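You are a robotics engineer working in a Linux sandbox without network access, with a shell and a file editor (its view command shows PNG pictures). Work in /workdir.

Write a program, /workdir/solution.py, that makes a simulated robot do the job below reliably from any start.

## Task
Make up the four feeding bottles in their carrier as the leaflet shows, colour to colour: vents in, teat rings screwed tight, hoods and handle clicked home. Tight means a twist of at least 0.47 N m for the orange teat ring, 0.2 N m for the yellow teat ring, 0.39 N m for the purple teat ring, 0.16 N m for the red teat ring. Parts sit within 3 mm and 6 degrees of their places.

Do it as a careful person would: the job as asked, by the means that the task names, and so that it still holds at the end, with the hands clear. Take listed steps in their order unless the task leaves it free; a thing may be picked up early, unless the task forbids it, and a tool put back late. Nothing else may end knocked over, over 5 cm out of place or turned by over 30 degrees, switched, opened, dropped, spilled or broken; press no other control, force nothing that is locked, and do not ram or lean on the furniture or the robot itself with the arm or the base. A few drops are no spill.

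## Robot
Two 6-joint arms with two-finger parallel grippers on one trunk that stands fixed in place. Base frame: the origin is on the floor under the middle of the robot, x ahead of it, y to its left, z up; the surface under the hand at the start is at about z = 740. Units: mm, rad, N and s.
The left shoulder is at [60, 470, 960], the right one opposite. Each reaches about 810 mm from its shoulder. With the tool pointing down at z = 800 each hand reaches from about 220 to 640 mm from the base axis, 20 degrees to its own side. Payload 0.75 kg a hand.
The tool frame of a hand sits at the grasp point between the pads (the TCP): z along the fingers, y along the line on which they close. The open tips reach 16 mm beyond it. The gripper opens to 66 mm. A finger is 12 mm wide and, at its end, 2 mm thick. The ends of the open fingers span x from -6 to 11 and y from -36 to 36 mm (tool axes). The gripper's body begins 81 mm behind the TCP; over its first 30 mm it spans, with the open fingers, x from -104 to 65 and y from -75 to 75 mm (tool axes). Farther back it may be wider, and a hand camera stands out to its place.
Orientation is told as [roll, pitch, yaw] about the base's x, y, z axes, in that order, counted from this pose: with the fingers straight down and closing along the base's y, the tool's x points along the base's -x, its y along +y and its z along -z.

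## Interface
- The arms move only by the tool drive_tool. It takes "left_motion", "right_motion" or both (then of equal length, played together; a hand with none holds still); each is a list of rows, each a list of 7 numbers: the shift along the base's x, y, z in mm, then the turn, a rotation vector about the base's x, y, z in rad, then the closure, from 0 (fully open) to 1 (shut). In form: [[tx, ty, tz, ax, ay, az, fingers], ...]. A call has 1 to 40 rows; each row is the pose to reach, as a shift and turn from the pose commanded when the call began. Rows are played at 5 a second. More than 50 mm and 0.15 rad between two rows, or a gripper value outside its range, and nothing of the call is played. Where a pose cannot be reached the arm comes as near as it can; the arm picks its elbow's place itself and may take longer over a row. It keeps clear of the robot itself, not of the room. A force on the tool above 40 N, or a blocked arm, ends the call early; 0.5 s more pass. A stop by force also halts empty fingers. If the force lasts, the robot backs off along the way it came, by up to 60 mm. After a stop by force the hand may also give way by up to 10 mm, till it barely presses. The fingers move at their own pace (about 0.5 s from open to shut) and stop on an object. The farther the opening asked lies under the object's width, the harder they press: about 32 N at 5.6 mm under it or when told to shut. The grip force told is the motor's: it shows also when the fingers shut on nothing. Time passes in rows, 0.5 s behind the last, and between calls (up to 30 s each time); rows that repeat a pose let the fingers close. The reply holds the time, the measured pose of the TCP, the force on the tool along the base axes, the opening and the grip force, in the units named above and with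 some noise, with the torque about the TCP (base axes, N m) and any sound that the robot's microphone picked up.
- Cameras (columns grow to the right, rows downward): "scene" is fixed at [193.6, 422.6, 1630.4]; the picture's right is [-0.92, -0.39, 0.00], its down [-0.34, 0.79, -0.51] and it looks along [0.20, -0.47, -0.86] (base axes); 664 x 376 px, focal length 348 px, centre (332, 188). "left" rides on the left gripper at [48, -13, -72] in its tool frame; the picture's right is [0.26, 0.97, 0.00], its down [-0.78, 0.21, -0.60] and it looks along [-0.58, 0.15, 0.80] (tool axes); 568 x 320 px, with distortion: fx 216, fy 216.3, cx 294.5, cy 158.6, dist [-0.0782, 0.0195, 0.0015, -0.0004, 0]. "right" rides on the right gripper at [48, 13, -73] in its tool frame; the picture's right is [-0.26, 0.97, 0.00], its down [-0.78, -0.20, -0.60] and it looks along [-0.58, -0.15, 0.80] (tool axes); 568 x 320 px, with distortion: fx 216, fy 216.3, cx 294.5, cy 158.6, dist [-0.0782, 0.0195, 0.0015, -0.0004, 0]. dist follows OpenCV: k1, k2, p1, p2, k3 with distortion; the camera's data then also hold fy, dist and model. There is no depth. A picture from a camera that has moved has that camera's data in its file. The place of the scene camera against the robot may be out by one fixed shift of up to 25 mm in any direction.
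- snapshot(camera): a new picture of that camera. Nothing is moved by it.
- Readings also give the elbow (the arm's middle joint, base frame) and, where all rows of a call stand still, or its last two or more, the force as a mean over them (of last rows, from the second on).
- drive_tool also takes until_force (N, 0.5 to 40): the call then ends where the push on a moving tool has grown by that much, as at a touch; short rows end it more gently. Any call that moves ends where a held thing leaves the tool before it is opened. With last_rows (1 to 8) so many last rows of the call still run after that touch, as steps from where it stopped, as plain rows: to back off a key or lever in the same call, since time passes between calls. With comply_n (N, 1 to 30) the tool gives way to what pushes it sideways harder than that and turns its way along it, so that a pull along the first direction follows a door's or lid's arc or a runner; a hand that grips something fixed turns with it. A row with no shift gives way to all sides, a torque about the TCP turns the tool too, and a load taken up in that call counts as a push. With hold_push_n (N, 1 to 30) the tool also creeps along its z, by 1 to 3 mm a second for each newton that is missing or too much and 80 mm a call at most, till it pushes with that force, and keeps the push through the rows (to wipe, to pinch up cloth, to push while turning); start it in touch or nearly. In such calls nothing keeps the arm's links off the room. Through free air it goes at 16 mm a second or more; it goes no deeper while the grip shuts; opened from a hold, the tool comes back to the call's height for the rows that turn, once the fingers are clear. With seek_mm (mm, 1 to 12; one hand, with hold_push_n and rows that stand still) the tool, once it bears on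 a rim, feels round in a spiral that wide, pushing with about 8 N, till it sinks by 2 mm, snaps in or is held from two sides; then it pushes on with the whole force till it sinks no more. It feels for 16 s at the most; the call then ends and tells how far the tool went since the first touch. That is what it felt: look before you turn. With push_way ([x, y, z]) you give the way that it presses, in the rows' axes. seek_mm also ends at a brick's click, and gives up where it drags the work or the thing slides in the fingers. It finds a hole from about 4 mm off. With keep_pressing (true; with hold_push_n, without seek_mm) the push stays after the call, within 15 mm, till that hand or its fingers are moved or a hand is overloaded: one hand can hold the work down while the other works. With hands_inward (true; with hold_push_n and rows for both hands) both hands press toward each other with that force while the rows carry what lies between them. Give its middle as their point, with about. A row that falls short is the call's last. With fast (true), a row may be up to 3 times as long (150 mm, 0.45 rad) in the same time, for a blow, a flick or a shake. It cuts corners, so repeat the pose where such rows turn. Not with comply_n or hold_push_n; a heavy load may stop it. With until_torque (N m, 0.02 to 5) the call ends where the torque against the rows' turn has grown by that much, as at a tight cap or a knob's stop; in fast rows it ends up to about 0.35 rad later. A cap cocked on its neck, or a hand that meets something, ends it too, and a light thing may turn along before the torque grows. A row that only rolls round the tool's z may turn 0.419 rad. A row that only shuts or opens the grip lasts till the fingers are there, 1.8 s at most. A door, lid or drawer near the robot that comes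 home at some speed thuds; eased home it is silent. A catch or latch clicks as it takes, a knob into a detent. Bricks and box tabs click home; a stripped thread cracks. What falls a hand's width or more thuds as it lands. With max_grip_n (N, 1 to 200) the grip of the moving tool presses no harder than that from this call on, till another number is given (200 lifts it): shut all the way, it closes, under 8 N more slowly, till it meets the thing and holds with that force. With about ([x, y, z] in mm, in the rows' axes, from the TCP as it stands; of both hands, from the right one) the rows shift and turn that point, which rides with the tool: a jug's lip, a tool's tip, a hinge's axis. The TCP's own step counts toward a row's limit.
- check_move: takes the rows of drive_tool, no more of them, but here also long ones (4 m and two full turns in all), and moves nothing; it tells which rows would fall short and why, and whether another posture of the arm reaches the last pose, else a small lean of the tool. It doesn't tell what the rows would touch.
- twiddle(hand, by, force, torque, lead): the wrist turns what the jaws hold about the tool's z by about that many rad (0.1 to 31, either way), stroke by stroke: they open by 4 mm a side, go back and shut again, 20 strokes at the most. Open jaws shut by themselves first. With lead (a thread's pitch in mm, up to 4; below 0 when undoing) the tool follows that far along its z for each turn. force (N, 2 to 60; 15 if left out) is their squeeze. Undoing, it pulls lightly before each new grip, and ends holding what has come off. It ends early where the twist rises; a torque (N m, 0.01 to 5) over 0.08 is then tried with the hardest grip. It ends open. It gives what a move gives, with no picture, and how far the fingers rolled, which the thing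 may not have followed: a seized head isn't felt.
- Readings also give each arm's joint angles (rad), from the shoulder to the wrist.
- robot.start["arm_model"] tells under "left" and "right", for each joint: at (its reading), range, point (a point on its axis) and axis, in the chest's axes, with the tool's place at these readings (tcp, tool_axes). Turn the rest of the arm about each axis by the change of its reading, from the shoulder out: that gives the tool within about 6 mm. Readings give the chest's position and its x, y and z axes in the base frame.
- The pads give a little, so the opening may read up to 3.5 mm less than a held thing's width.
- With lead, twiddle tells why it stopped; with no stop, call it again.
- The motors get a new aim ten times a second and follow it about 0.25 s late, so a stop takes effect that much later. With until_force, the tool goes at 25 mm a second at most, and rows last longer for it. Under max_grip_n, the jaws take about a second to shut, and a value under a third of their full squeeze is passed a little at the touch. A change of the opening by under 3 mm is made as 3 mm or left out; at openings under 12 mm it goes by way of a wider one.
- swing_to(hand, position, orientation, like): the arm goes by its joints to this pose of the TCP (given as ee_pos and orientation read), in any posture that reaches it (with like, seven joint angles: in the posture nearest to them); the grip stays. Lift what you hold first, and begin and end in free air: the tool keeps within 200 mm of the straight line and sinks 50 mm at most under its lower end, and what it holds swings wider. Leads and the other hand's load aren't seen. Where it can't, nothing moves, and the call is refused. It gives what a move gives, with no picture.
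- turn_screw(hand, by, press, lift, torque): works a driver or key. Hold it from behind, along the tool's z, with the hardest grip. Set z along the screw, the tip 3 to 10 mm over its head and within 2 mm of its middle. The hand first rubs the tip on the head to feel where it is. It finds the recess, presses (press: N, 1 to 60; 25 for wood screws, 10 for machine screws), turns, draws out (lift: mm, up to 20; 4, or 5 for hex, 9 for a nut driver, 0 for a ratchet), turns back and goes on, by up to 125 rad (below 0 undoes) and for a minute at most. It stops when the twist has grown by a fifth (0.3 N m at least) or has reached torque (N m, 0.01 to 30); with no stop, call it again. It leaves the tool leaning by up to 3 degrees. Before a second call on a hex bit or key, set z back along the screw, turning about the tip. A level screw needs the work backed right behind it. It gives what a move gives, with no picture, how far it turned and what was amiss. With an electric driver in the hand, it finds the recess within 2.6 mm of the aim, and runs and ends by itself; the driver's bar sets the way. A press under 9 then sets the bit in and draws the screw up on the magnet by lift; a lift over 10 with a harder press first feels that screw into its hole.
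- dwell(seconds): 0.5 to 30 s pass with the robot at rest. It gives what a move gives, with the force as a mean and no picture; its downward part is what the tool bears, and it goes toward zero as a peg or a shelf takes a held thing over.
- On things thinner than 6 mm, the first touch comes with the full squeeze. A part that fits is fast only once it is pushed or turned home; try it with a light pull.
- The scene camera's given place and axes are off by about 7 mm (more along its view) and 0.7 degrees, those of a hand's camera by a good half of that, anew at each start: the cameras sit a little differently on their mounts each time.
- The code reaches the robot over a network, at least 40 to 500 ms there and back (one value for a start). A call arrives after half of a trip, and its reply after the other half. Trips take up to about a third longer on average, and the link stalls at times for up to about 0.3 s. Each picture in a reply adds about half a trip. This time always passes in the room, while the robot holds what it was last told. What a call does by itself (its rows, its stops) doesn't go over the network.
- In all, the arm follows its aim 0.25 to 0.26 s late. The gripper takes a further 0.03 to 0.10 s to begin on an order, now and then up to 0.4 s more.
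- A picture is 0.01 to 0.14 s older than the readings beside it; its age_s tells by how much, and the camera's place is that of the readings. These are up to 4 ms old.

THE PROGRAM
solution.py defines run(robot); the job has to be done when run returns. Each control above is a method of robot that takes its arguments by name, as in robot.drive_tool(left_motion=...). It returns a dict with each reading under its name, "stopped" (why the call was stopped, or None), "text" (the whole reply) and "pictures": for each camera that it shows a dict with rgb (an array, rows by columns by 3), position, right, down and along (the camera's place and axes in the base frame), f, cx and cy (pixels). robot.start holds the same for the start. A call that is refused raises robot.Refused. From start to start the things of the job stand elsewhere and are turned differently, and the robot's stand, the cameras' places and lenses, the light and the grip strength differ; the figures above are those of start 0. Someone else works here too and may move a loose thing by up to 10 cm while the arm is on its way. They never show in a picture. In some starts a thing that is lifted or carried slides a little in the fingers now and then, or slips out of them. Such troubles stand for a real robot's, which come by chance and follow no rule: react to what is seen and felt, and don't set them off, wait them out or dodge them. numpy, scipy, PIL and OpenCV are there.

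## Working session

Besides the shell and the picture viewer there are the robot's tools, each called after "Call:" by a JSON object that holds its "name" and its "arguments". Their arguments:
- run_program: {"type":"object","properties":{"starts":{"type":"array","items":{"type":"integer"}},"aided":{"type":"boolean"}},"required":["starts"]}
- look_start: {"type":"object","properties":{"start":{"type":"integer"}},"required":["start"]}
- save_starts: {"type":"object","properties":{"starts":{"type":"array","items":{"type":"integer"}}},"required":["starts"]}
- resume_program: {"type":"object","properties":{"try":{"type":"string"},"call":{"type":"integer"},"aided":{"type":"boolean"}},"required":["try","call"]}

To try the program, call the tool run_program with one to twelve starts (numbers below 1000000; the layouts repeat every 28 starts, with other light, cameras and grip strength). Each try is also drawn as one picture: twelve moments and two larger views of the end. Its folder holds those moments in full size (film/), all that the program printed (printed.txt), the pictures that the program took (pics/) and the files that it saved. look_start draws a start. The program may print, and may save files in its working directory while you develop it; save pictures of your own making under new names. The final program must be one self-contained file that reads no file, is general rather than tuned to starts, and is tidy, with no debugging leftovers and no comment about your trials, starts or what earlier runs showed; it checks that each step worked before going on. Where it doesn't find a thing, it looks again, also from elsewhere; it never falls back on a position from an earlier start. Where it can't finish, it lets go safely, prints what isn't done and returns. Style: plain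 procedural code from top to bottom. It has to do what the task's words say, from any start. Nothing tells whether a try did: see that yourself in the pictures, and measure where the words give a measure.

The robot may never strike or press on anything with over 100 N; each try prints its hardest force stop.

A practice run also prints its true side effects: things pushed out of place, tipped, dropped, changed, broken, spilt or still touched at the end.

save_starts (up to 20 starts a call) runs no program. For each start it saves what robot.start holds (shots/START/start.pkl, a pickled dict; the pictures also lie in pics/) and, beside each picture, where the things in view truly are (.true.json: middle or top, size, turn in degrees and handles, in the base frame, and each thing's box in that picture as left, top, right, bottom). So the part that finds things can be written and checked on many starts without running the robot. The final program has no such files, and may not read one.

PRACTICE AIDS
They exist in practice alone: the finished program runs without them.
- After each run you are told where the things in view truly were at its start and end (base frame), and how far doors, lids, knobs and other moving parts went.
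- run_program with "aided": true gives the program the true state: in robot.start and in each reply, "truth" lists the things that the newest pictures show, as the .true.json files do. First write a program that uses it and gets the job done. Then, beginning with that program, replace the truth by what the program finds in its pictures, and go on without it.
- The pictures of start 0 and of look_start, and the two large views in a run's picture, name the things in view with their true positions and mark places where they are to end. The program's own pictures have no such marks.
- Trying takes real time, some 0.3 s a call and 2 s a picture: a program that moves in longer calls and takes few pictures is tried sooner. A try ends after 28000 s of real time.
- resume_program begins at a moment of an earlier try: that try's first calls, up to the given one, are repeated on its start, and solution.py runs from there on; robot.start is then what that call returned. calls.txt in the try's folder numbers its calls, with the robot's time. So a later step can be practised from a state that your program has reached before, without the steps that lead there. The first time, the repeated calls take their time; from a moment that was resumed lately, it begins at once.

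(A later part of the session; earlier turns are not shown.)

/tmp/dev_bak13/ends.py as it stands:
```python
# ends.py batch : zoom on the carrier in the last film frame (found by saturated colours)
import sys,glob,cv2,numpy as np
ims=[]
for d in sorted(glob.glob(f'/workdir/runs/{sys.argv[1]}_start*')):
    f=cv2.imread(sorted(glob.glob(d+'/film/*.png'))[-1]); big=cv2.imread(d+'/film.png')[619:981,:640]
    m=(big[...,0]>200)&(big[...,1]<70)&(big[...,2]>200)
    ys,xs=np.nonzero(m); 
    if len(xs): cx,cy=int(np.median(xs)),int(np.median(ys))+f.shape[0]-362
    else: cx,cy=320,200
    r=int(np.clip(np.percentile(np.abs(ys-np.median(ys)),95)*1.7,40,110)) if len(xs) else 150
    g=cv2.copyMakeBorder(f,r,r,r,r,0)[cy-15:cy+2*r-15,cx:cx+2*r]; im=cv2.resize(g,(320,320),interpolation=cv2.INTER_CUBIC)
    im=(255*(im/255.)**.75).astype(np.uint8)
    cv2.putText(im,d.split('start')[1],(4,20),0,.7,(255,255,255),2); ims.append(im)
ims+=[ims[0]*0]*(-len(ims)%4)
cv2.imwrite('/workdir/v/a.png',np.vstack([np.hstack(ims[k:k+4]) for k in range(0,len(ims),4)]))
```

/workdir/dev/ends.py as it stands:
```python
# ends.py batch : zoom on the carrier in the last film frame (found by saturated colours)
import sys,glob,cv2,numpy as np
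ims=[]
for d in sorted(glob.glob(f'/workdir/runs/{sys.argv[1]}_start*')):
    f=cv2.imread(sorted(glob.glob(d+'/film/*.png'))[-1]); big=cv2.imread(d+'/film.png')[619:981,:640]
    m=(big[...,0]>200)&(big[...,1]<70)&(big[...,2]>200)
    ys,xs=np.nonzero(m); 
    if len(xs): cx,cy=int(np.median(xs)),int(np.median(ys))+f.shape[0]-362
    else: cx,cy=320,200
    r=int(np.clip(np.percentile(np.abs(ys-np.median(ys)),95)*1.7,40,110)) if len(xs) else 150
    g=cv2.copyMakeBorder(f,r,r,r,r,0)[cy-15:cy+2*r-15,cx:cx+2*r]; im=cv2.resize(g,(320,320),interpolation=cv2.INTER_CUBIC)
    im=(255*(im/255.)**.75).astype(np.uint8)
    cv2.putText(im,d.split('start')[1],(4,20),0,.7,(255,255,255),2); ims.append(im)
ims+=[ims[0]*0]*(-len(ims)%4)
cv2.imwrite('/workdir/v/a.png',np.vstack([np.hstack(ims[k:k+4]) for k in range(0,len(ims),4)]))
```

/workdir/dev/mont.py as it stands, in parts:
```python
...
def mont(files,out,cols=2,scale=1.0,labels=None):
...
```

Call:
{"name": "run_program", "arguments": {"starts": [224,225,226,227,228,229,230,231,232,233,234,235], "aided": false}}

```text
start 224: the program ran to its end; ended at 1411 s after 917 calls; force stops 0; side effects: none; picture: runs/046_start224/film.png
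truly, at the start (base frame, mm): bottle carrier middle [510.0, -38.0, 758.0], turned 93.0 degrees; orange banded bottle middle [488.0, 204.0, 800.0], turned -82.0 degrees; vent tube middle [339.0, 330.0, 759.0], turned 15.0 degrees; yellow banded bottle middle [470.0, 335.0, 800.0], turned -82.0 degrees; vent tube middle [420.0, 248.0, 755.0], turned -165.0 degrees; purple banded bottle middle [497.0, 139.0, 800.0], turned -82.0 degrees; vent tube middle [354.0, 238.0, 755.0], turned 27.0 degrees; red banded bottle middle [479.0, 270.0, 800.0], turned -82.0 degrees; vent tube middle [393.0, 124.0, 781.0], turned 98.0 degrees; orange teat ring middle [366.0, -306.0, 772.0], turned 105.0 degrees; orange hood middle [481.0, -412.0, 768.0], turned 105.0 degrees; yellow teat ring middle [400.0, -434.0, 772.0], turned 105.0 degrees; yellow hood middle [464.0, -348.0, 768.0], turned 105.0 degrees; purple teat ring middle [348.0, -242.0, 772.0], turned 105.0 degrees; purple hood middle [447.0, -284.0, 768.0], turned 105.0 degrees; red teat ring middle [383.0, -370.0, 772.0], turned 105.0 degrees
truly, at the end (base frame, mm): bottle carrier middle [510.0, -39.0, 758.0], turned 93.0 degrees; orange banded bottle middle [467.0, -87.0, 802.0], turned -24.0 degrees; vent tube middle [463.0, 5.0, 825.0], turned 49.0 degrees; yellow banded bottle middle [464.0, 5.0, 802.0], turned -117.0 degrees; vent tube middle [468.0, -87.0, 825.0], turned -118.0 degrees; purple banded bottle middle [558.0, -82.0, 802.0], turned -144.0 degrees; vent tube middle [558.0, -82.0, 825.0], turned 45.0 degrees; red banded bottle middle [552.0, 9.0, 802.0], turned -159.0 degrees; vent tube middle [553.0, 9.0, 825.0], turned 14.0 degrees; orange teat ring middle [467.0, -87.0, 874.0], turned -154.0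 degrees; orange hood middle [467.0, -87.0, 884.0], turned 178.0 degrees; yellow teat ring middle [464.0, 5.0, 874.0], turned 92.0 degrees; yellow hood middle [464.0, 5.0, 883.0], turned 75.0 degrees; purple teat ring middle [558.0, -82.0, 874.0], turned 59.0 degrees; purple hood middle [558.0, -82.0, 883.0], turned -174.0 degrees; red teat ring middle [552.0, 9.0, 874.0], turned 32.0 degrees

start 225: the program ran to its end; ended at 1587 s after 871 calls; force stops 0; side effects: none; picture: runs/046_start225/film.png
truly, at the start (base frame, mm): bottle carrier middle [499.0, -36.0, 758.0], turned -90.0 degrees; orange banded bottle middle [480.0, 202.0, 800.0], turned -90.0 degrees; vent tube middle [300.0, 253.0, 753.0], turned 91.0 degrees; yellow banded bottle middle [465.0, 311.0, 800.0], turned 6.0 degrees; vent tube middle [427.0, 358.0, 756.0], turned -1.0 degrees; purple banded bottle middle [480.0, 136.0, 800.0], turned -90.0 degrees; vent tube middle [307.0, 185.0, 754.0], turned 68.0 degrees; red banded bottle middle [409.0, 204.0, 800.0], turned 9.0 degrees; vent tube middle [375.0, 136.0, 781.0], turned 90.0 degrees; orange teat ring middle [349.0, -317.0, 772.0], turned 108.0 degrees; orange hood middle [469.0, -417.0, 768.0], turned 108.0 degrees; yellow teat ring middle [389.0, -442.0, 772.0], turned 108.0 degrees; yellow hood middle [449.0, -354.0, 768.0], turned 108.0 degrees; purple teat ring middle [329.0, -254.0, 772.0], turned 108.0 degrees; purple hood middle [429.0, -291.0, 768.0], turned 108.0 degrees; red teat ring middle [369.0, -379.0, 772.0], turned 108.0 degrees
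truly, at the end (base frame, mm): bottle carrier middle [499.0, -36.0, 758.0], turned -90.0 degrees; orange banded bottle middle [545.0, 10.0, 802.0], turned -71.0 degrees; vent tube middle [454.0, -78.0, 825.0], turned 130.0 degrees; yellow banded bottle middle [545.0, -80.0, 802.0], turned 11.0 degrees; vent tube middle [453.0, 9.0, 825.0], turned -98.0 degrees; purple banded bottle middle [453.0, 9.0, 802.0], turned -102.0 degrees; vent tube middle [544.0, 10.0, 825.0], turned -21.0 degrees; red banded bottle middle [454.0, -79.0, 802.0], turned -50.0 degrees; vent tube middle [544.0, -80.0, 825.0], turned 61.0 degrees; orange teat ring middle [545.0, 10.0, 874.0], turned 56.0 degrees; orange hood middle [545.0, 10.0, 884.0], turned 29.0 degrees; yellow teat ring middle [545.0, -80.0, 874.0], turned 114.0 degrees; yellow hood middle [545.0, -80.0, 883.0], turned 47.0 degrees; purple teat ring middle [453.0, 9.0, 874.0], turned 84.0 degrees; purple hood middle [453.0, 9.0, 883.0], turned -142.0 degrees; red teat ring middle [454.0, -79.0, 874.0], turned 131.0 degrees

start 226: the program ran to its end; ended at 1545 s after 907 calls; force stops 0; side effects: none; picture: runs/046_start226/film.png
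truly, at the start (base frame, mm): bottle carrier middle [344.0, 133.0, 758.0], turned -98.0 degrees; orange banded bottle middle [418.0, 356.0, 800.0], turned -91.0 degrees; vent tube middle [294.0, 482.0, 755.0], turned 158.0 degrees; yellow banded bottle middle [420.0, 488.0, 800.0], turned -91.0 degrees; vent tube middle [353.0, 503.0, 759.0], turned 17.0 degrees; purple banded bottle middle [417.0, 290.0, 800.0], turned -91.0 degrees; vent tube middle [336.0, 360.0, 755.0], turned -31.0 degrees; red banded bottle middle [419.0, 422.0, 800.0], turned -91.0 degrees; vent tube middle [312.0, 291.0, 781.0], turned 89.0 degrees; orange teat ring middle [299.0, -101.0, 772.0], turned 86.0 degrees; orange hood middle [373.0, -239.0, 768.0], turned 86.0 degrees; yellow teat ring middle [289.0, -233.0, 772.0], turned 86.0 degrees; yellow hood middle [378.0, -173.0, 768.0], turned 86.0 degrees; purple teat ring middle [304.0, -35.0, 772.0], turned 86.0 degrees; purple hood middle [383.0, -107.0, 768.0], turned 86.0 degrees; red teat ring middle [294.0, -167.0, 772.0], turned 86.0 degrees
truly, at the end (base frame, mm): bottle carrier middle [341.0, 140.0, 758.0], turned -102.0 degrees; orange banded bottle middle [394.0, 175.0, 802.0], turned -136.0 degrees; vent tube middle [308.0, 194.0, 825.0], turned 28.0 degrees; yellow banded bottle middle [375.0, 88.0, 802.0], turned -144.0 degrees; vent tube middle [395.0, 175.0, 825.0], turned 6.0 degrees; purple banded bottle middle [308.0, 193.0, 802.0], turned -85.0 degrees; vent tube middle [289.0, 106.0, 825.0], turned -174.0 degrees; red banded bottle middle [289.0, 106.0, 802.0], turned -130.0 degrees; vent tube middle [375.0, 87.0, 825.0], turned 78.0 degrees; orange teat ring middle [394.0, 175.0, 874.0], turned 30.0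 degrees; orange hood middle [394.0, 175.0, 884.0], turned 117.0 degrees; yellow teat ring middle [375.0, 88.0, 874.0], turned 73.0 degrees; yellow hood middle [375.0, 88.0, 883.0], turned 173.0 degrees; purple teat ring middle [308.0, 193.0, 874.0], turned 53.0 degrees; purple hood middle [308.0, 193.0, 884.0], turned 72.0 degrees; red teat ring middle [289.0, 106.0, 874.0], turned -6.0 degrees

start 227: the program ran to its end; ended at 1819 s after 1127 calls; force stops 0; side effects: none; picture: runs/046_start227/film.png
truly, at the start (base frame, mm): bottle carrier middle [412.0, 12.0, 758.0], turned 173.0 degrees; orange banded bottle middle [482.0, 253.0, 800.0], turned -91.0 degrees; vent tube middle [386.0, 426.0, 757.0], turned -169.0 degrees; yellow banded bottle middle [484.0, 385.0, 800.0], turned -91.0 degrees; vent tube middle [378.0, 322.0, 781.0], turned 89.0 degrees; purple banded bottle middle [480.0, 187.0, 800.0], turned -91.0 degrees; vent tube middle [379.0, 283.0, 755.0], turned -81.0 degrees; red banded bottle middle [483.0, 319.0, 800.0], turned -91.0 degrees; vent tube middle [375.0, 190.0, 781.0], turned 89.0 degrees; orange teat ring middle [397.0, -240.0, 772.0], turned 83.0 degrees; orange hood middle [465.0, -381.0, 768.0], turned 83.0 degrees; yellow teat ring middle [381.0, -371.0, 772.0], turned 83.0 degrees; yellow hood middle [473.0, -316.0, 768.0], turned 83.0 degrees; purple teat ring middle [405.0, -174.0, 772.0], turned 83.0 degrees; purple hood middle [481.0, -250.0, 768.0], turned 83.0 degrees; red teat ring middle [389.0, -305.0, 772.0], turned 83.0 degrees
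truly, at the end (base frame, mm): bottle carrier middle [411.0, 12.0, 758.0], turned 174.0 degrees; orange banded bottle middle [452.0, -37.0, 802.0], turned -90.0 degrees; vent tube middle [370.0, 61.0, 825.0], turned 13.0 degrees; yellow banded bottle middle [362.0, -26.0, 802.0], turned -84.0 degrees; vent tube middle [361.0, -26.0, 825.0], turned 90.0 degrees; purple banded bottle middle [612.0, 103.0, 765.0], turned -163.0 degrees; vent tube middle [555.0, 166.0, 753.0], turned -137.0 degrees; red banded bottle middle [369.0, 62.0, 802.0], turned -114.0 degrees; vent tube middle [452.0, -37.0, 825.0], turned 58.0 degrees; orange teat ring middle [452.0, -37.0, 874.0], turned 55.0 degrees; orange hood middle [452.0, -37.0, 883.0], turned 61.0 degrees; yellow teat ring middle [362.0, -26.0, 874.0], turned 171.0 degrees; yellow hood middle [362.0, -26.0, 883.0], turned 127.0 degrees; purple teat ring middle [399.0, -239.0, 772.0], turned 78.0 degrees; purple hood middle [480.0, -250.0, 768.0], turned 83.0 degrees; red teat ring middle [369.0, 62.0, 874.0], turned 66.0 degrees
Not done: the purple bottle is not in its socket
Not done: the purple bottle has no vent
Not done: the purple ring is not screwed tight
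Not done: the purple hood is not clicked home

start 228: the program ran to its end; ended at 1439 s after 931 calls; force stops 0; side effects: none; picture: runs/046_start228/film.png
truly, at the start (base frame, mm): bottle carrier middle [506.0, -37.0, 758.0], turned -1.0 degrees; orange banded bottle middle [581.0, 225.0, 800.0], turned -91.0 degrees; vent tube middle [443.0, 377.0, 756.0], turned -74.0 degrees; yellow banded bottle middle [583.0, 357.0, 800.0], turned -91.0 degrees; vent tube middle [432.0, 317.0, 757.0], turned -69.0 degrees; purple banded bottle middle [581.0, 159.0, 800.0], turned -91.0 degrees; vent tube middle [441.0, 234.0, 756.0], turned -77.0 degrees; red banded bottle middle [582.0, 291.0, 800.0], turned -91.0 degrees; vent tube middle [476.0, 160.0, 781.0], turned 89.0 degrees; orange teat ring middle [461.0, -274.0, 772.0], turned 96.0 degrees; orange hood middle [558.0, -396.0, 768.0], turned 96.0 degrees; yellow teat ring middle [474.0, -405.0, 772.0], turned 96.0 degrees; yellow hood middle [551.0, -331.0, 768.0], turned 96.0 degrees; purple teat ring middle [454.0, -208.0, 772.0], turned 96.0 degrees; purple hood middle [544.0, -265.0, 768.0], turned 96.0 degrees; red teat ring middle [467.0, -339.0, 772.0], turned 96.0 degrees
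truly, at the end (base frame, mm): bottle carrier middle [506.0, -32.0, 758.0], turned 1.0 degrees; orange banded bottle middle [461.0, 14.0, 802.0], turned -131.0 degrees; vent tube middle [460.0, 15.0, 825.0], turned -10.0 degrees; yellow banded bottle middle [550.0, 15.0, 802.0], turned 168.0 degrees; vent tube middle [551.0, 16.0, 825.0], turned -34.0 degrees; purple banded bottle middle [463.0, -77.0, 802.0], turned -137.0 degrees; vent tube middle [462.0, -76.0, 825.0], turned 45.0 degrees; red banded bottle middle [552.0, -77.0, 802.0], turned -69.0 degrees; vent tube middle [552.0, -76.0, 825.0], turned 143.0 degrees; orange teat ring middle [461.0, 14.0, 874.0], turned 83.0 degrees; orange hood middle [461.0, 14.0, 884.0], turned 28.0 degrees; yellow teat ring middle [550.0, 15.0, 874.0], turned 30.0 degrees; yellow hood middle [550.0, 15.0, 883.0], turned 62.0 degrees; purple teat ring middle [463.0, -77.0, 874.0], turned 128.0 degrees; purple hood middle [463.0, -77.0, 883.0], turned 169.0 degrees; red teat ring middle [552.0, -77.0, 874.0], turned 42.0 degrees

start 229: the program ran to its end; ended at 1624 s after 935 calls; force stops 0; side effects: none; picture: runs/046_start229/film.png
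truly, at the start (base frame, mm): bottle carrier middle [528.0, 64.0, 758.0], turned -89.0 degrees; orange banded bottle middle [527.0, 308.0, 800.0], turned -92.0 degrees; vent tube middle [382.0, 414.0, 757.0], turned -86.0 degrees; yellow banded bottle middle [538.0, 452.0, 800.0], turned -77.0 degrees; vent tube middle [425.0, 378.0, 781.0], turned 88.0 degrees; purple banded bottle middle [525.0, 242.0, 800.0], turned -92.0 degrees; vent tube middle [422.0, 312.0, 781.0], turned 88.0 degrees; red banded bottle middle [530.0, 374.0, 800.0], turned -92.0 degrees; vent tube middle [420.0, 246.0, 781.0], turned 88.0 degrees; orange teat ring middle [440.0, -200.0, 772.0], turned 79.0 degrees; orange hood middle [498.0, -345.0, 768.0], turned 79.0 degrees; yellow teat ring middle [415.0, -330.0, 772.0], turned 79.0 degrees; yellow hood middle [510.0, -280.0, 768.0], turned 79.0 degrees; purple teat ring middle [452.0, -135.0, 772.0], turned 79.0 degrees; purple hood middle [522.0, -216.0, 768.0], turned 79.0 degrees; red teat ring middle [428.0, -265.0, 772.0], turned 79.0 degrees
truly, at the end (base frame, mm): bottle carrier middle [527.0, 65.0, 758.0], turned -89.0 degrees; orange banded bottle middle [573.0, 110.0, 802.0], turned -120.0 degrees; vent tube middle [482.0, 109.0, 825.0], turned 33.0 degrees; yellow banded bottle middle [574.0, 22.0, 802.0], turned -40.0 degrees; vent tube middle [574.0, 21.0, 825.0], turned 35.0 degrees; purple banded bottle middle [482.0, 109.0, 802.0], turned -109.0 degrees; vent tube middle [484.0, 20.0, 825.0], turned 119.0 degrees; red banded bottle middle [484.0, 21.0, 802.0], turned -126.0 degrees; vent tube middle [574.0, 109.0, 825.0], turned -63.0 degrees; orange teat ring middle [573.0, 110.0, 874.0], turned 44.0 degrees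; orange hood middle [573.0, 110.0, 884.0], turned 122.0 degrees; yellow teat ring middle [574.0, 22.0, 874.0], turned -137.0 degrees; yellow hood middle [574.0, 22.0, 883.0], turned -143.0 degrees; purple teat ring middle [482.0, 109.0, 874.0], turned -47.0 degrees; purple hood middle [482.0, 109.0, 883.0], turned 114.0 degrees; red teat ring middle [484.0, 21.0, 874.0], turned 91.0 degrees

start 230: the program ran to its end; ended at 1605 s after 937 calls; force stops 0; side effects: none; picture: runs/046_start230/film.png
truly, at the start (base frame, mm): bottle carrier middle [472.0, 4.0, 758.0], turned -81.0 degrees; orange banded bottle middle [527.0, 253.0, 800.0], turned -94.0 degrees; vent tube middle [393.0, 397.0, 756.0], turned -72.0 degrees; yellow banded bottle middle [537.0, 384.0, 800.0], turned -94.0 degrees; vent tube middle [383.0, 322.0, 757.0], turned -68.0 degrees; purple banded bottle middle [522.0, 187.0, 800.0], turned -94.0 degrees; vent tube middle [465.0, 325.0, 755.0], turned -33.0 degrees; red banded bottle middle [532.0, 319.0, 800.0], turned -94.0 degrees; vent tube middle [417.0, 195.0, 781.0], turned 86.0 degrees; orange teat ring middle [444.0, -232.0, 772.0], turned 73.0 degrees; orange hood middle [485.0, -383.0, 768.0], turned 73.0 degrees; yellow teat ring middle [405.0, -358.0, 772.0], turned 73.0 degrees; yellow hood middle [505.0, -320.0, 768.0], turned 73.0 degrees; purple teat ring middle [464.0, -169.0, 772.0], turned 73.0 degrees; purple hood middle [525.0, -257.0, 768.0], turned 73.0 degrees; red teat ring middle [425.0, -295.0, 772.0], turned 73.0 degrees
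truly, at the end (base frame, mm): bottle carrier middle [471.0, 6.0, 758.0], turned -81.0 degrees; orange banded bottle middle [509.0, 59.0, 802.0], turned -110.0 degrees; vent tube middle [509.0, 58.0, 825.0], turned 31.0 degrees; yellow banded bottle middle [525.0, -30.0, 802.0], turned 46.0 degrees; vent tube middle [433.0, -46.0, 825.0], turned 81.0 degrees; purple banded bottle middle [420.0, 44.0, 802.0], turned -118.0 degrees; vent tube middle [420.0, 43.0, 825.0], turned -4.0 degrees; red banded bottle middle [433.0, -46.0, 802.0], turned -55.0 degrees; vent tube middle [524.0, -29.0, 825.0], turned 48.0 degrees; orange teat ring middle [509.0, 59.0, 874.0], turned 34.0 degrees; orange hood middle [509.0, 59.0, 883.0], turned 85.0 degrees; yellow teat ring middle [525.0, -30.0, 874.0], turned 75.0 degrees; yellow hood middle [525.0, -30.0, 883.0], turned 66.0 degrees; purple teat ring middle [420.0, 44.0, 874.0], turned 55.0 degrees; purple hood middle [420.0, 44.0, 883.0], turned -159.0 degrees; red teat ring middle [433.0, -46.0, 874.0], turned 159.0 degrees

start 231: the program ran to its end; ended at 1523 s after 944 calls; force stops 0; side effects: none; picture: runs/046_start231/film.png
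truly, at the start (base frame, mm): bottle carrier middle [467.0, 45.0, 758.0], turned -88.0 degrees; orange banded bottle middle [493.0, 275.0, 800.0], turned -89.0 degrees; vent tube middle [419.0, 416.0, 755.0], turned 48.0 degrees; yellow banded bottle middle [492.0, 407.0, 800.0], turned -89.0 degrees; vent tube middle [315.0, 373.0, 753.0], turned 90.0 degrees; purple banded bottle middle [494.0, 209.0, 800.0], turned -89.0 degrees; vent tube middle [388.0, 274.0, 781.0], turned 91.0 degrees; red banded bottle middle [492.0, 341.0, 800.0], turned -89.0 degrees; vent tube middle [389.0, 208.0, 781.0], turned 91.0 degrees; orange teat ring middle [407.0, -210.0, 772.0], turned 70.0 degrees; orange hood middle [442.0, -363.0, 768.0], turned 70.0 degrees; yellow teat ring middle [362.0, -334.0, 772.0], turned 70.0 degrees; yellow hood middle [464.0, -300.0, 768.0], turned 70.0 degrees; purple teat ring middle [429.0, -148.0, 772.0], turned 70.0 degrees; purple hood middle [486.0, -238.0, 768.0], turned 70.0 degrees; red teat ring middle [385.0, -272.0, 772.0], turned 70.0 degrees
truly, at the end (base frame, mm): bottle carrier middle [466.0, 44.0, 758.0], turned -88.0 degrees; orange banded bottle middle [510.0, 91.0, 802.0], turned -90.0 degrees; vent tube middle [420.0, 87.0, 825.0], turned 60.0 degrees; yellow banded bottle middle [515.0, 1.0, 802.0], turned -83.0 degrees; vent tube middle [510.0, 91.0, 825.0], turned 34.0 degrees; purple banded bottle middle [419.0, 88.0, 802.0], turned -81.0 degrees; vent tube middle [514.0, 2.0, 825.0], turned -19.0 degrees; red banded bottle middle [424.0, -3.0, 802.0], turned -127.0 degrees; vent tube middle [425.0, -4.0, 825.0], turned 91.0 degrees; orange teat ring middle [510.0, 91.0, 874.0], turned 20.0 degrees; orange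 hood middle [510.0, 91.0, 884.0], turned 120.0 degrees; yellow teat ring middle [515.0, 1.0, 874.0], turned 65.0 degrees; yellow hood middle [515.0, 1.0, 883.0], turned 160.0 degrees; purple teat ring middle [419.0, 88.0, 874.0], turned 46.0 degrees; purple hood middle [419.0, 88.0, 883.0], turned -149.0 degrees; red teat ring middle [424.0, -3.0, 874.0], turned 18.0 degrees

start 232: the program ran to its end; ended at 1257 s after 859 calls; force stops 0; side effects: none; picture: runs/046_start232/film.png
truly, at the start (base frame, mm): bottle carrier middle [436.0, 49.0, 758.0], turned -96.0 degrees; orange banded bottle middle [474.0, 308.0, 800.0], turned -79.0 degrees; vent tube middle [397.0, 368.0, 755.0], turned 45.0 degrees; yellow banded bottle middle [450.0, 438.0, 800.0], turned -79.0 degrees; vent tube middle [317.0, 330.0, 757.0], turned -53.0 degrees; purple banded bottle middle [486.0, 244.0, 800.0], turned -79.0 degrees; vent tube middle [392.0, 304.0, 755.0], turned -8.0 degrees; red banded bottle middle [462.0, 373.0, 800.0], turned -79.0 degrees; vent tube middle [383.0, 224.0, 781.0], turned 101.0 degrees; orange teat ring middle [379.0, -203.0, 772.0], turned 83.0 degrees; orange hood middle [446.0, -344.0, 768.0], turned 83.0 degrees; yellow teat ring middle [362.0, -334.0, 772.0], turned 83.0 degrees; yellow hood middle [454.0, -279.0, 768.0], turned 83.0 degrees; purple teat ring middle [387.0, -137.0, 772.0], turned 83.0 degrees; purple hood middle [462.0, -213.0, 768.0], turned 83.0 degrees; red teat ring middle [371.0, -268.0, 772.0], turned 83.0 degrees
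truly, at the end (base frame, mm): bottle carrier middle [435.0, 49.0, 758.0], turned -96.0 degrees; orange banded bottle middle [485.0, 89.0, 802.0], turned -85.0 degrees; vent tube middle [388.0, 7.0, 825.0], turned -174.0 degrees; yellow banded bottle middle [477.0, -1.0, 802.0], turned -83.0 degrees; vent tube middle [486.0, 90.0, 825.0], turned 26.0 degrees; purple banded bottle middle [395.0, 99.0, 802.0], turned -103.0 degrees; vent tube middle [394.0, 98.0, 825.0], turned -13.0 degrees; red banded bottle middle [388.0, 8.0, 802.0], turned 109.0 degrees; vent tube middle [477.0, -2.0, 825.0], turned -116.0 degrees; orange teat ring middle [485.0, 89.0, 874.0], turned 63.0 degrees; orange hood middle [485.0, 89.0, 884.0], turned 81.0 degrees; yellow teat ring middle [477.0, -1.0, 874.0], turned 64.0 degrees; yellow hood middle [477.0, -1.0, 883.0], turned 157.0 degrees; purple teat ring middle [395.0, 99.0, 874.0], turned 61.0 degrees; purple hood middle [395.0, 99.0, 883.0], turned -154.0 degrees; red teat ring middle [388.0, 8.0, 874.0], turned 62.0 degrees

start 233: the program ran to its end; ended at 1311 s after 839 calls; force stops 0; side effects: none; picture: runs/046_start233/film.png
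truly, at the start (base frame, mm): bottle carrier middle [499.0, -39.0, 758.0], turned 17.0 degrees; orange banded bottle middle [468.0, 210.0, 800.0], turned -95.0 degrees; vent tube middle [407.0, 363.0, 755.0], turned 57.0 degrees; yellow banded bottle middle [501.0, 351.0, 800.0], turned -138.0 degrees; vent tube middle [367.0, 306.0, 755.0], turned 58.0 degrees; purple banded bottle middle [462.0, 145.0, 800.0], turned -95.0 degrees; vent tube middle [347.0, 222.0, 755.0], turned -126.0 degrees; red banded bottle middle [473.0, 276.0, 800.0], turned -95.0 degrees; vent tube middle [357.0, 153.0, 781.0], turned 85.0 degrees; orange teat ring middle [381.0, -290.0, 772.0], turned 82.0 degrees; orange hood middle [445.0, -432.0, 768.0], turned 82.0 degrees; yellow teat ring middle [362.0, -420.0, 772.0], turned 82.0 degrees; yellow hood middle [454.0, -367.0, 768.0], turned 82.0 degrees; purple teat ring middle [390.0, -224.0, 772.0], turned 82.0 degrees; purple hood middle [464.0, -302.0, 768.0], turned 82.0 degrees; red teat ring middle [371.0, -355.0, 772.0], turned 82.0 degrees
truly, at the end (base frame, mm): bottle carrier middle [496.0, -38.0, 758.0], turned 17.0 degrees; orange banded bottle middle [442.0, -6.0, 802.0], turned -113.0 degrees; vent tube middle [555.0, -68.0, 825.0], turned 27.0 degrees; yellow banded bottle middle [528.0, 20.0, 802.0], turned -137.0 degrees; vent tube middle [442.0, -7.0, 825.0], turned 58.0 degrees; purple banded bottle middle [467.0, -94.0, 802.0], turned -38.0 degrees; vent tube middle [528.0, 19.0, 825.0], turned -52.0 degrees; red banded bottle middle [554.0, -68.0, 802.0], turned -1.0 degrees; vent tube middle [467.0, -94.0, 825.0], turned 110.0 degrees; orange teat ring middle [442.0, -6.0, 874.0], turned 108.0 degrees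; orange hood middle [442.0, -6.0, 884.0], turned 88.0 degrees; yellow teat ring middle [528.0, 20.0, 874.0], turned 48.0 degrees; yellow hood middle [528.0, 20.0, 883.0], turned 77.0 degrees; purple teat ring middle [467.0, -94.0, 874.0], turned 89.0 degrees; purple hood middle [467.0, -94.0, 883.0], turned 140.0 degrees; red teat ring middle [554.0, -68.0, 874.0], turned 31.0 degrees

start 234: the program ran to its end; ended at 1543 s after 1016 calls; force stops 0; side effects: none; picture: runs/046_start234/film.png
truly, at the start (base frame, mm): bottle carrier middle [443.0, 131.0, 758.0], turned -177.0 degrees; orange banded bottle middle [496.0, 361.0, 800.0], turned -88.0 degrees; vent tube middle [349.0, 482.0, 756.0], turned -106.0 degrees; yellow banded bottle middle [504.0, 502.0, 800.0], turned -3.0 degrees; vent tube middle [396.0, 389.0, 755.0], turned -59.0 degrees; purple banded bottle middle [499.0, 295.0, 800.0], turned -88.0 degrees; vent tube middle [423.0, 495.0, 755.0], turned -30.0 degrees; red banded bottle middle [493.0, 426.0, 800.0], turned -88.0 degrees; vent tube middle [394.0, 290.0, 781.0], turned 92.0 degrees; orange teat ring middle [407.0, -111.0, 772.0], turned 73.0 degrees; orange hood middle [448.0, -262.0, 768.0], turned 73.0 degrees; yellow teat ring middle [368.0, -237.0, 772.0], turned 73.0 degrees; yellow hood middle [468.0, -199.0, 768.0], turned 73.0 degrees; purple teat ring middle [426.0, -48.0, 772.0], turned 73.0 degrees; purple hood middle [487.0, -136.0, 768.0], turned 73.0 degrees; red teat ring middle [387.0, -174.0, 772.0], turned 73.0 degrees
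truly, at the end (base frame, mm): bottle carrier middle [442.0, 132.0, 758.0], turned -178.0 degrees; orange banded bottle middle [488.0, 88.0, 802.0], turned -122.0 degrees; vent tube middle [398.0, 84.0, 825.0], turned 90.0 degrees; yellow banded bottle middle [398.0, 85.0, 802.0], turned -41.0 degrees; vent tube middle [485.0, 180.0, 825.0], turned 42.0 degrees; purple banded bottle middle [485.0, 180.0, 802.0], turned -89.0 degrees; vent tube middle [395.0, 177.0, 825.0], turned 115.0 degrees; red banded bottle middle [396.0, 177.0, 802.0], turned -72.0 degrees; vent tube middle [487.0, 89.0, 825.0], turned 71.0 degrees; orange teat ring middle [488.0, 88.0, 874.0], turned 26.0 degrees; orange hood middle [488.0, 88.0, 883.0], turned 121.0 degrees; yellow teat ring middle [398.0, 85.0, 874.0], turned 23.0 degrees; yellow hood middle [398.0, 85.0, 883.0], turned 41.0 degrees; purple teat ring middle [485.0, 180.0, 874.0], turned 49.0 degrees; purple hood middle [485.0, 180.0, 883.0], turned 98.0 degrees; red teat ring middle [396.0, 177.0, 874.0], turned 155.0 degrees

start 235: the program ran to its end; ended at 1157 s after 796 calls; force stops 0; side effects: none; picture: runs/046_start235/film.png
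truly, at the start (base frame, mm): bottle carrier middle [445.0, -52.0, 758.0], turned 91.0 degrees; orange banded bottle middle [491.0, 199.0, 800.0], turned -95.0 degrees; vent tube middle [311.0, 197.0, 753.0], turned 88.0 degrees; yellow banded bottle middle [502.0, 331.0, 800.0], turned -95.0 degrees; vent tube middle [392.0, 273.0, 781.0], turned 85.0 degrees; purple banded bottle middle [486.0, 134.0, 800.0], turned -95.0 degrees; vent tube middle [387.0, 208.0, 781.0], turned 85.0 degrees; red banded bottle middle [497.0, 265.0, 800.0], turned -95.0 degrees; vent tube middle [382.0, 142.0, 781.0], turned 85.0 degrees; orange teat ring middle [357.0, -299.0, 772.0], turned 94.0 degrees; orange hood middle [450.0, -425.0, 768.0], turned 94.0 degrees; yellow teat ring middle [367.0, -431.0, 772.0], turned 94.0 degrees; yellow hood middle [446.0, -359.0, 768.0], turned 94.0 degrees; purple teat ring middle [352.0, -234.0, 772.0], turned 94.0 degrees; purple hood middle [441.0, -293.0, 768.0], turned 94.0 degrees; red teat ring middle [362.0, -365.0, 772.0], turned 94.0 degrees
truly, at the end (base frame, mm): bottle carrier middle [446.0, -52.0, 758.0], turned 91.0 degrees; orange banded bottle middle [402.0, -99.0, 802.0], turned -90.0 degrees; vent tube middle [402.0, -7.0, 825.0], turned 36.0 degrees; yellow banded bottle middle [402.0, -7.0, 802.0], turned -137.0 degrees; vent tube middle [492.0, -97.0, 825.0], turned -107.0 degrees; purple banded bottle middle [493.0, -98.0, 802.0], turned -72.0 degrees; vent tube middle [492.0, -5.0, 825.0], turned -131.0 degrees; red banded bottle middle [492.0, -5.0, 802.0], turned -111.0 degrees; vent tube middle [401.0, -100.0, 825.0], turned 155.0 degrees; orange teat ring middle [402.0, -99.0, 874.0], turned 87.0 degrees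; orange hood middle [402.0, -99.0, 884.0], turned 131.0 degrees; yellow teat ring middle [402.0, -7.0, 874.0], turned 98.0 degrees; yellow hood middle [402.0, -7.0, 883.0], turned 89.0 degrees; purple teat ring middle [493.0, -98.0, 874.0], turned 147.0 degrees; purple hood middle [493.0, -98.0, 883.0], turned 170.0 degrees; red teat ring middle [492.0, -5.0, 874.0], turned 39.0 degrees
```

```bash
cd /workdir/dev; python3 ends.py 046; ls /workdir/runs/046_start227 /workdir/runs/046_start227/pics | head -30; wc -l /workdir/runs/046_start227/calls.txt; head -5 /workdir/runs/046_start227/calls.txt
```

```text
/workdir/runs/046_start227:
calls.txt
film
film.png
pics
printed.txt
solution.py

/workdir/runs/046_start227/pics:
000_left.json
000_left.png
000_right.json
000_right.png
000_scene.json
000_scene.png
002_right.json
002_right.png
005_right.json
005_right.png
007_right.json
007_right.png
010_right.json
010_right.png
012_right.json
012_right.png
015_right.json
015_right.png
017_left.json
017_left.png
020_left.json
1127 /workdir/runs/046_start227/calls.txt
1 2.2 s drive_tool
2 2.4 s snapshot
3 6.8 s drive_tool
4 7.0 s snapshot
5 11.3 s drive_tool
```

View /workdir/v/a.png

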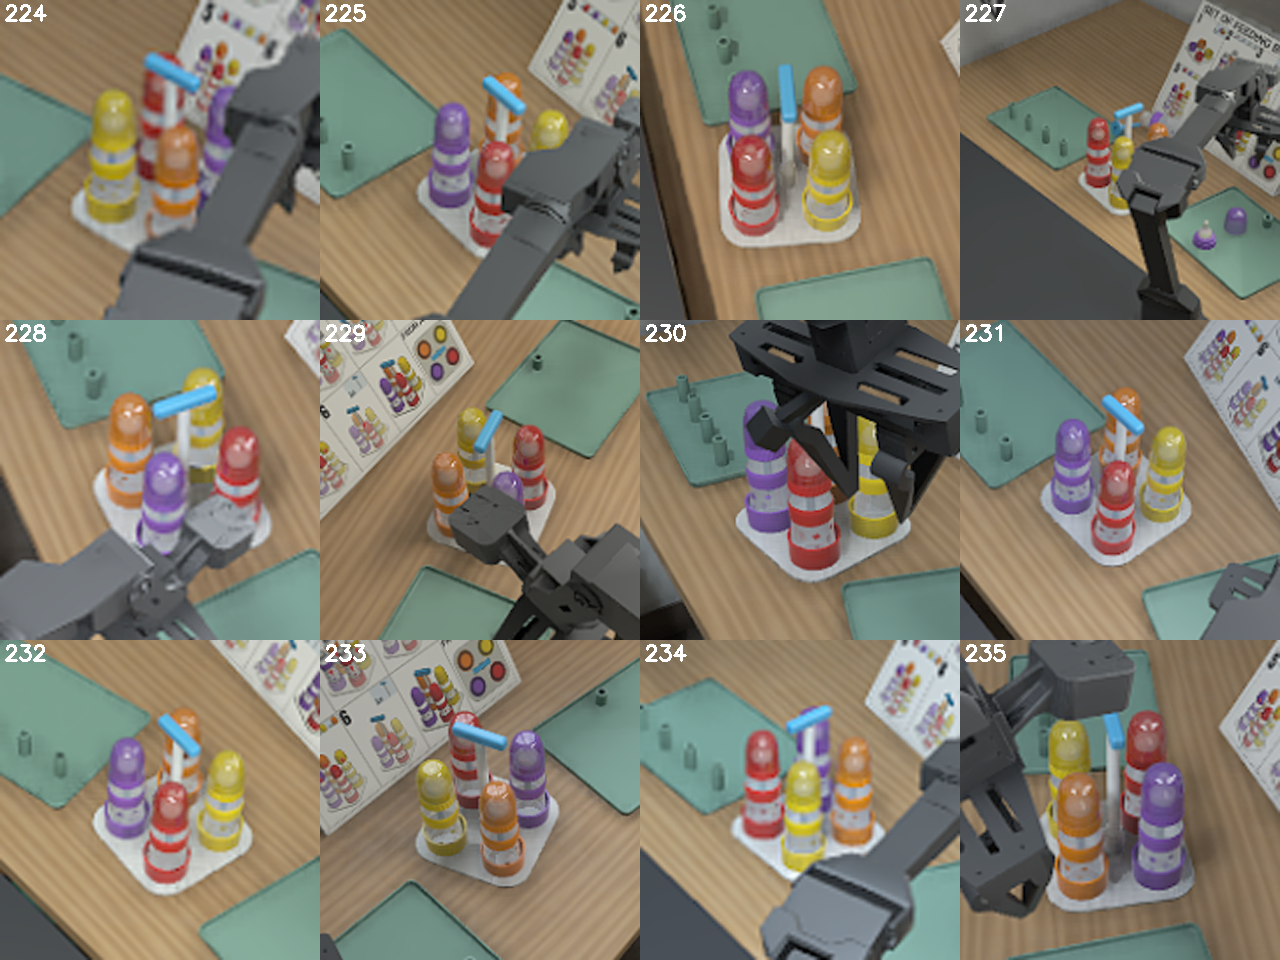

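View /workdir/runs/046_start227/film.png

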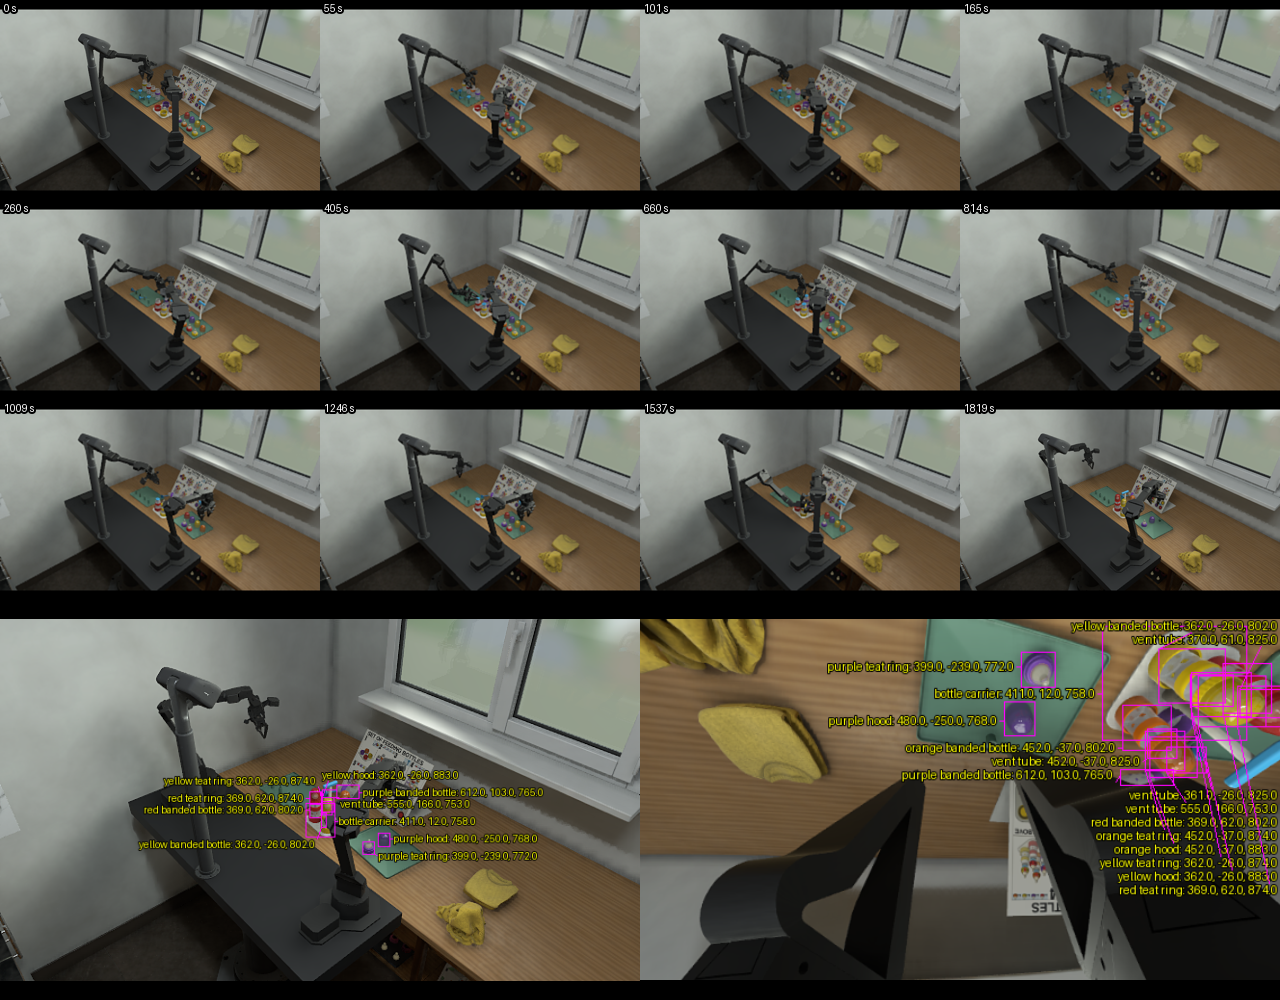

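```bash
cd /workdir/dev; cat mont.py | head -30; cat dbg.py | head -90; cat x24.py; cat x20.py; cat tail.py; awk 'NR%40==0' /workdir/runs/046_start227/calls.txt | tr '\n' ';'
```

```text
import cv2, numpy as np, sys
def mont(files,out,cols=2,scale=1.0,labels=None):
    ims=[]
    for i,f in enumerate(files):
        im=cv2.imread(f) if isinstance(f,str) else f
        if scale!=1: im=cv2.resize(im,None,fx=scale,fy=scale,interpolation=cv2.INTER_CUBIC)
        im=im.copy()
        t=labels[i] if labels else (f[-28:] if isinstance(f,str) else str(i))
        cv2.putText(im,t,(3,14),0,0.45,(0,0,0),3);cv2.putText(im,t,(3,14),0,0.45,(0,255,255),1)
        ims.append(im)
    h=max(i.shape[0] for i in ims);w=max(i.shape[1] for i in ims)
    rows=(len(ims)+cols-1)//cols
    o=np.zeros((rows*h,cols*w,3),np.uint8)
    for k,im in enumerate(ims):
        r,c=divmod(k,cols);o[r*h:r*h+im.shape[0],c*w:c*w+im.shape[1]]=im
    cv2.imwrite(out,o)
if __name__=='__main__':
    mont(sys.argv[4:],sys.argv[1],int(sys.argv[2]),float(sys.argv[3]))


# ---- dev only
import pickle, time, os, sys, functools
np.set_printoptions(precision=1,suppress=True,linewidth=220)
cv2.setNumThreads(1)
class Abort(Exception): pass
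class Spy:
    def __init__(s,r): s.r=r; s.start=r.start; s.Refused=r.Refused; s.n=0; s.truth=r.start.get('truth'); s.t=0
    def __getattr__(s,name):
        def f(**k):
            if s.t>LIMIT[0] or LIMIT[1]<0: checkpoint('abort'); raise Abort()
            try: r=getattr(s.r,name)(**k); s.n+=1
            except s.Refused as e: s.n+=1; say('!! REFUSED',name,str(e)[:300]); raise
            if 'time_s' in r: s.t=r['time_s']
            if name=='snapshot': s.truth=r.get('truth'); s.pic=r['pictures']
            else:
                extra=[l for l in r['text'].split('\n') if l and not l.startswith(('left_','right_','chest','time_s','left joints','right joints',' stops so','stops so'))]
                if extra or name!='drive_tool': say('!!',name[:5],*[e[:330] for e in extra])
            return r
        return f
DEPTH=[0]; LIMIT=[3000,12]
def say(*a): print(f"[{S['robot'].n} {S['robot'].t:.0f}]"+' '*DEPTH[0],*a,file=open('log.txt','a'))
def brief(h,tag=''):
    r=S['reply']; T=tool(h)
    say(f"{tag} p={T[:3,3]} F={np.array(r.get(h+'_mean force',r[h+'_ft_force']))} T={r[h+'_torque']} op={r[h+'_opening']} gf={r[h+'_grip_force']}")
def state(): return {k:v for k,v in S.items() if k not in('robot',)}
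def checkpoint(name):
    d=state(); d={**d,**{h:{k:v for k,v in S[h].items() if k!='rays'} for h in HANDS}}
    pickle.dump((d,S['robot'].n),open(f"ck_{S['robot'].n}_{name}.pkl",'wb'))
def restore(robot,path):
    if not path.endswith('pkl'): import glob; path=glob.glob('/workdir/runs/%s/ck_%s_*.pkl'%tuple(path.split(':')))[0]
    d,n=pickle.load(open(path,'rb')); S.clear(); S.update(d); S['robot']=robot; robot.n=n
    if 'left_ee_pos' in robot.start: take_readings(robot.start)
TRUE={'carrier':('bottle carrier',18),'bottle':('banded',56),'ring':('teat ring',28.5),'hood':('hood',24),'vent':('vent',37.2),'handle':('handle',97)}
FIT=[np.zeros(3)]
def matches():
    for t in S['things']:
        if t['kind'] not in TRUE: continue
        key,h=TRUE[t['kind']]; T=where(t); c=apply(T,(0,0,h))
        cand=[u for u in S['robot'].truth or [] if key in u['name'] and (t['colour'] is None or t['colour'] in u['name'])]
        u=min(cand,key=lambda u:norm(c-u['centre'])) if cand else None
        if u and t['kind']=='vent' and norm(c-u['centre'])>30 and not t['shown']: u=None
        yield t,T,c,u
def errors():
    out=[]; M=list(matches()); A=lambda c:np.array([[1,0,-c[1]/300],[0,1,(c[0]-450)/300]])
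    good=[(A(c),(c-u['centre'])[:2]) for t,T,c,u in M if u and t['on'] is None and t['support']>.5 and t['kind']!='vent' and norm(c-u['centre'])<20]
    if good:
        J=np.concatenate([g[0] for g in good]+[np.eye(3)*.7]); r=np.concatenate([g[1] for g in good]+[FIT[0]*.7]); FIT[0]=np.linalg.lstsq(J,r,rcond=None)[0]
    for t,T,c,u in M:
        e=''
        if u:
            d=c-u['centre']-np.r_[A(c)@FIT[0],0]; dt=np.degrees(angle(T[:3,2],UP))-u['tilt']
            if norm(d)>2.2 or abs(dt)>3 or t['on'] in HANDS: e='(%d,%d,%d|%d)'%(*np.round(d),round(dt))
        if (t['shown'] and t['support']<.5) or t['lost'] or (e and (t['on'] in HANDS or t['support']>0 or norm(d)>6)):
            out.append((t['colour'] or '')[:1]+t['kind'][0].upper()+('a' if t['kind']=='handle' else '')+('*' if t['on'] in HANDS else '')+('!' if t['lost'] else '')+'%d'%min(9,t['support']*10)+e)
    return 'ok%d '%sum(t['support']>=.5 for t in S['things'])+' '.join(out)
def short(a):
    if isinstance(a,dict): return a.get('name','{}')
    if isinstance(a,np.ndarray): return str(a[:3,3]) if a.shape==(4,4) else str(a) if a.size<7 else 'arr'
    if isinstance(a,(tuple,list)): return '('+','.join(short(x) for x in a[:4])+')'
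    if callable(a): return 'fn'
    return '%.2f'%a if isinstance(a,float) else str(a)
def trace(name,before=True,ck=False):
    f=globals()[name]
    def g(*a,**k):
        if ck and DEPTH[0]<=ck-1: checkpoint(name)
        if before: say(name,*[short(x) for x in a])
        DEPTH[0]+=1; t=time.process_time()
        try: r=f(*a,**k)
        finally: DEPTH[0]-=1
        if r is False or r is None and name in('route','viewpoint'): LIMIT[1]-=name!='viewpoint'; say(name,'FAILED',*([] if before else [short(x) for x in a]))
        return r
    globals()[name]=g
_look=look
def look(hand):
    t=time.process_time(); before=pickle.dumps({**state(),**{h:{k:v for k,v in S[h].items() if k!='rays'} for h in HANDS}}); v=_look(hand)
    p=dict(S['robot'].pic[hand]); p['rgb']=cv2.imencode('.png',p['rgb'])[1]
    os.makedirs('looks',exist_ok=True); pickle.dump((hand,p,before,S['robot'].truth),open(f"looks/{S['robot'].n}.pkl",'wb'))
    say('look',hand[0],'%.1fs'%(time.process_time()-t),errors()); return v
_settle=settle
def settle(hand,T,*a,**k):
    d0=twist(tool(hand),T); n=S['robot'].n; r=_settle(hand,T,*a,**k); d=twist(tool(hand),T)
    if norm(d[:3])>1.3: say('settle',d0[:3],'->',d,S['robot'].n-n)
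    return r
for _n in('route','viewpoint'): trace(_n,False)
for _n in('seat_bottle','fit_vent','screw_ring','click_hood','click_handle'):
    if _n in globals(): trace(_n,True,1)
for _n in('pick','place','rest','confirm','press'): trace(_n)
for _n in('hover','aim_at','travel','take','approach'): trace(_n,False)
def run(robot):
    robot=Spy(robot); restore(robot,CK); LIMIT[:]=[2600,8]
    for t in S['things']: t['pieces']=shape(t['kind'],t['colour']); t['bulk']=bulk(t['kind'],t['colour'])
    work(); [rest(h) for h in HANDS]; print([s[0] for s in open_steps()])
_whole=run
def run(robot):
    robot=Spy(robot); LIMIT[:]=[2600,30]; _whole(robot); checkpoint('end'); print('t %.0f calls %d cpu %.0f'%(robot.t,robot.n,time.process_time()))

_run=run
def run(robot):
    try: _run(robot)
    except Abort: print('ABORT')
    except Exception:
        import traceback; open('trace.txt','w').write(traceback.format_exc()); print(traceback.format_exc()[-500:]); checkpoint('crash')
40 68.0 s snapshot;80 119.7 s drive_tool;120 173.3 s drive_tool;160 229.2 s drive_tool;200 293.9 s drive_tool;240 359.0 s drive_tool;280 429.1 s swing_to;320 485.4 s drive_tool;360 563.4 s drive_tool;400 639.4 s drive_tool;440 709.8 s drive_tool;480 776.2 s snapshot;520 843.3 s swing_to;560 905.8 s drive_tool;600 967.7 s snapshot;640 1036.5 s snapshot;680 1096.0 s snapshot;720 1162.5 s snapshot;760 1225.3 s snapshot;800 1288.0 s snapshot;840 1356.7 s snapshot;880 1414.6 s snapshot;920 1482.6 s drive_tool;960 1557.0 s drive_tool;1000 1617.6 s drive_tool;1040 1683.9 s drive_tool;1080 1740.2 s snapshot;1120 1802.6 s drive_tool;
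```

```bash
cd /workdir/dev; sed -n 470,580p /workdir/runs/046_start227/calls.txt | awk '{printf "%s %s %s; ", $1,$2,substr($4,1,4)}'; echo; python3 - <<'E'
import glob,os
from mont import mont
fs=sorted(glob.glob('/workdir/runs/046_start227/pics/*.png'),key=lambda f:int(os.path.basename(f).split('_')[0]))
fs=[f for f in fs if 478<=int(os.path.basename(f).split('_')[0])<=600]
print(len(fs))
fs=fs[:30]
mont(fs,'/workdir/v/a.png',5,0.5,[os.path.basename(f) for f in fs])
E
```

```text
470 757.1 driv; 471 758.3 driv; 472 760.0 driv; 473 761.6 driv; 474 765.4 driv; 475 769.1 driv; 476 772.9 driv; 477 774.2 driv; 478 775.3 driv; 479 775.6 snap; 480 776.2 snap; 481 780.1 driv; 482 780.3 snap; 483 782.0 driv; 484 783.1 driv; 485 785.3 driv; 486 795.2 driv; 487 796.6 driv; 488 797.9 driv; 489 799.2 driv; 490 800.6 driv; 491 802.9 driv; 492 804.1 driv; 493 804.3 snap; 494 806.1 driv; 495 806.3 snap; 496 811.0 driv; 497 812.4 driv; 498 813.9 swin; 499 816.1 driv; 500 817.7 driv; 501 820.1 driv; 502 820.3 snap; 503 821.0 snap; 504 822.8 driv; 505 823.9 driv; 506 825.0 driv; 507 825.3 snap; 508 826.0 snap; 509 827.9 driv; 510 829.0 driv; 511 830.2 driv; 512 831.7 driv; 513 833.3 driv; 514 834.4 driv; 515 835.6 driv; 516 837.5 driv; 517 837.8 snap; 518 838.5 snap; 519 841.8 driv; 520 843.3 swin; 521 847.2 driv; 522 847.5 snap; 523 849.2 driv; 524 850.3 driv; 525 851.5 driv; 526 851.7 snap; 527 853.5 driv; 528 854.6 driv; 529 855.8 driv; 530 857.5 driv; 531 859.2 driv; 532 859.5 snap; 533 863.1 driv; 534 863.4 snap; 535 865.2 driv; 536 866.4 driv; 537 866.6 snap; 538 868.5 driv; 539 869.7 driv; 540 870.9 driv; 541 872.7 driv; 542 874.2 driv; 543 874.5 snap; 544 879.1 driv; 545 881.8 driv; 546 882.0 snap; 547 886.2 driv; 548 886.5 snap; 549 888.1 driv; 550 889.2 driv; 551 890.8 driv;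 552 891.9 driv; 553 893.0 driv; 554 894.8 driv; 555 895.0 snap; 556 898.0 driv; 557 899.5 swin; 558 902.3 driv; 559 902.5 snap; 560 905.8 driv; 561 906.0 snap; 562 910.5 driv; 563 910.8 snap; 564 914.5 driv; 565 919.1 driv; 566 919.4 snap; 567 921.8 driv; 568 922.0 snap; 569 924.9 driv; 570 925.1 snap; 571 927.7 driv; 572 928.0 snap; 573 930.3 driv; 574 930.5 snap; 575 933.4 driv; 576 933.6 snap; 577 935.7 driv; 578 935.9 snap; 579 938.1 driv; 580 938.3 snap; 
30
```

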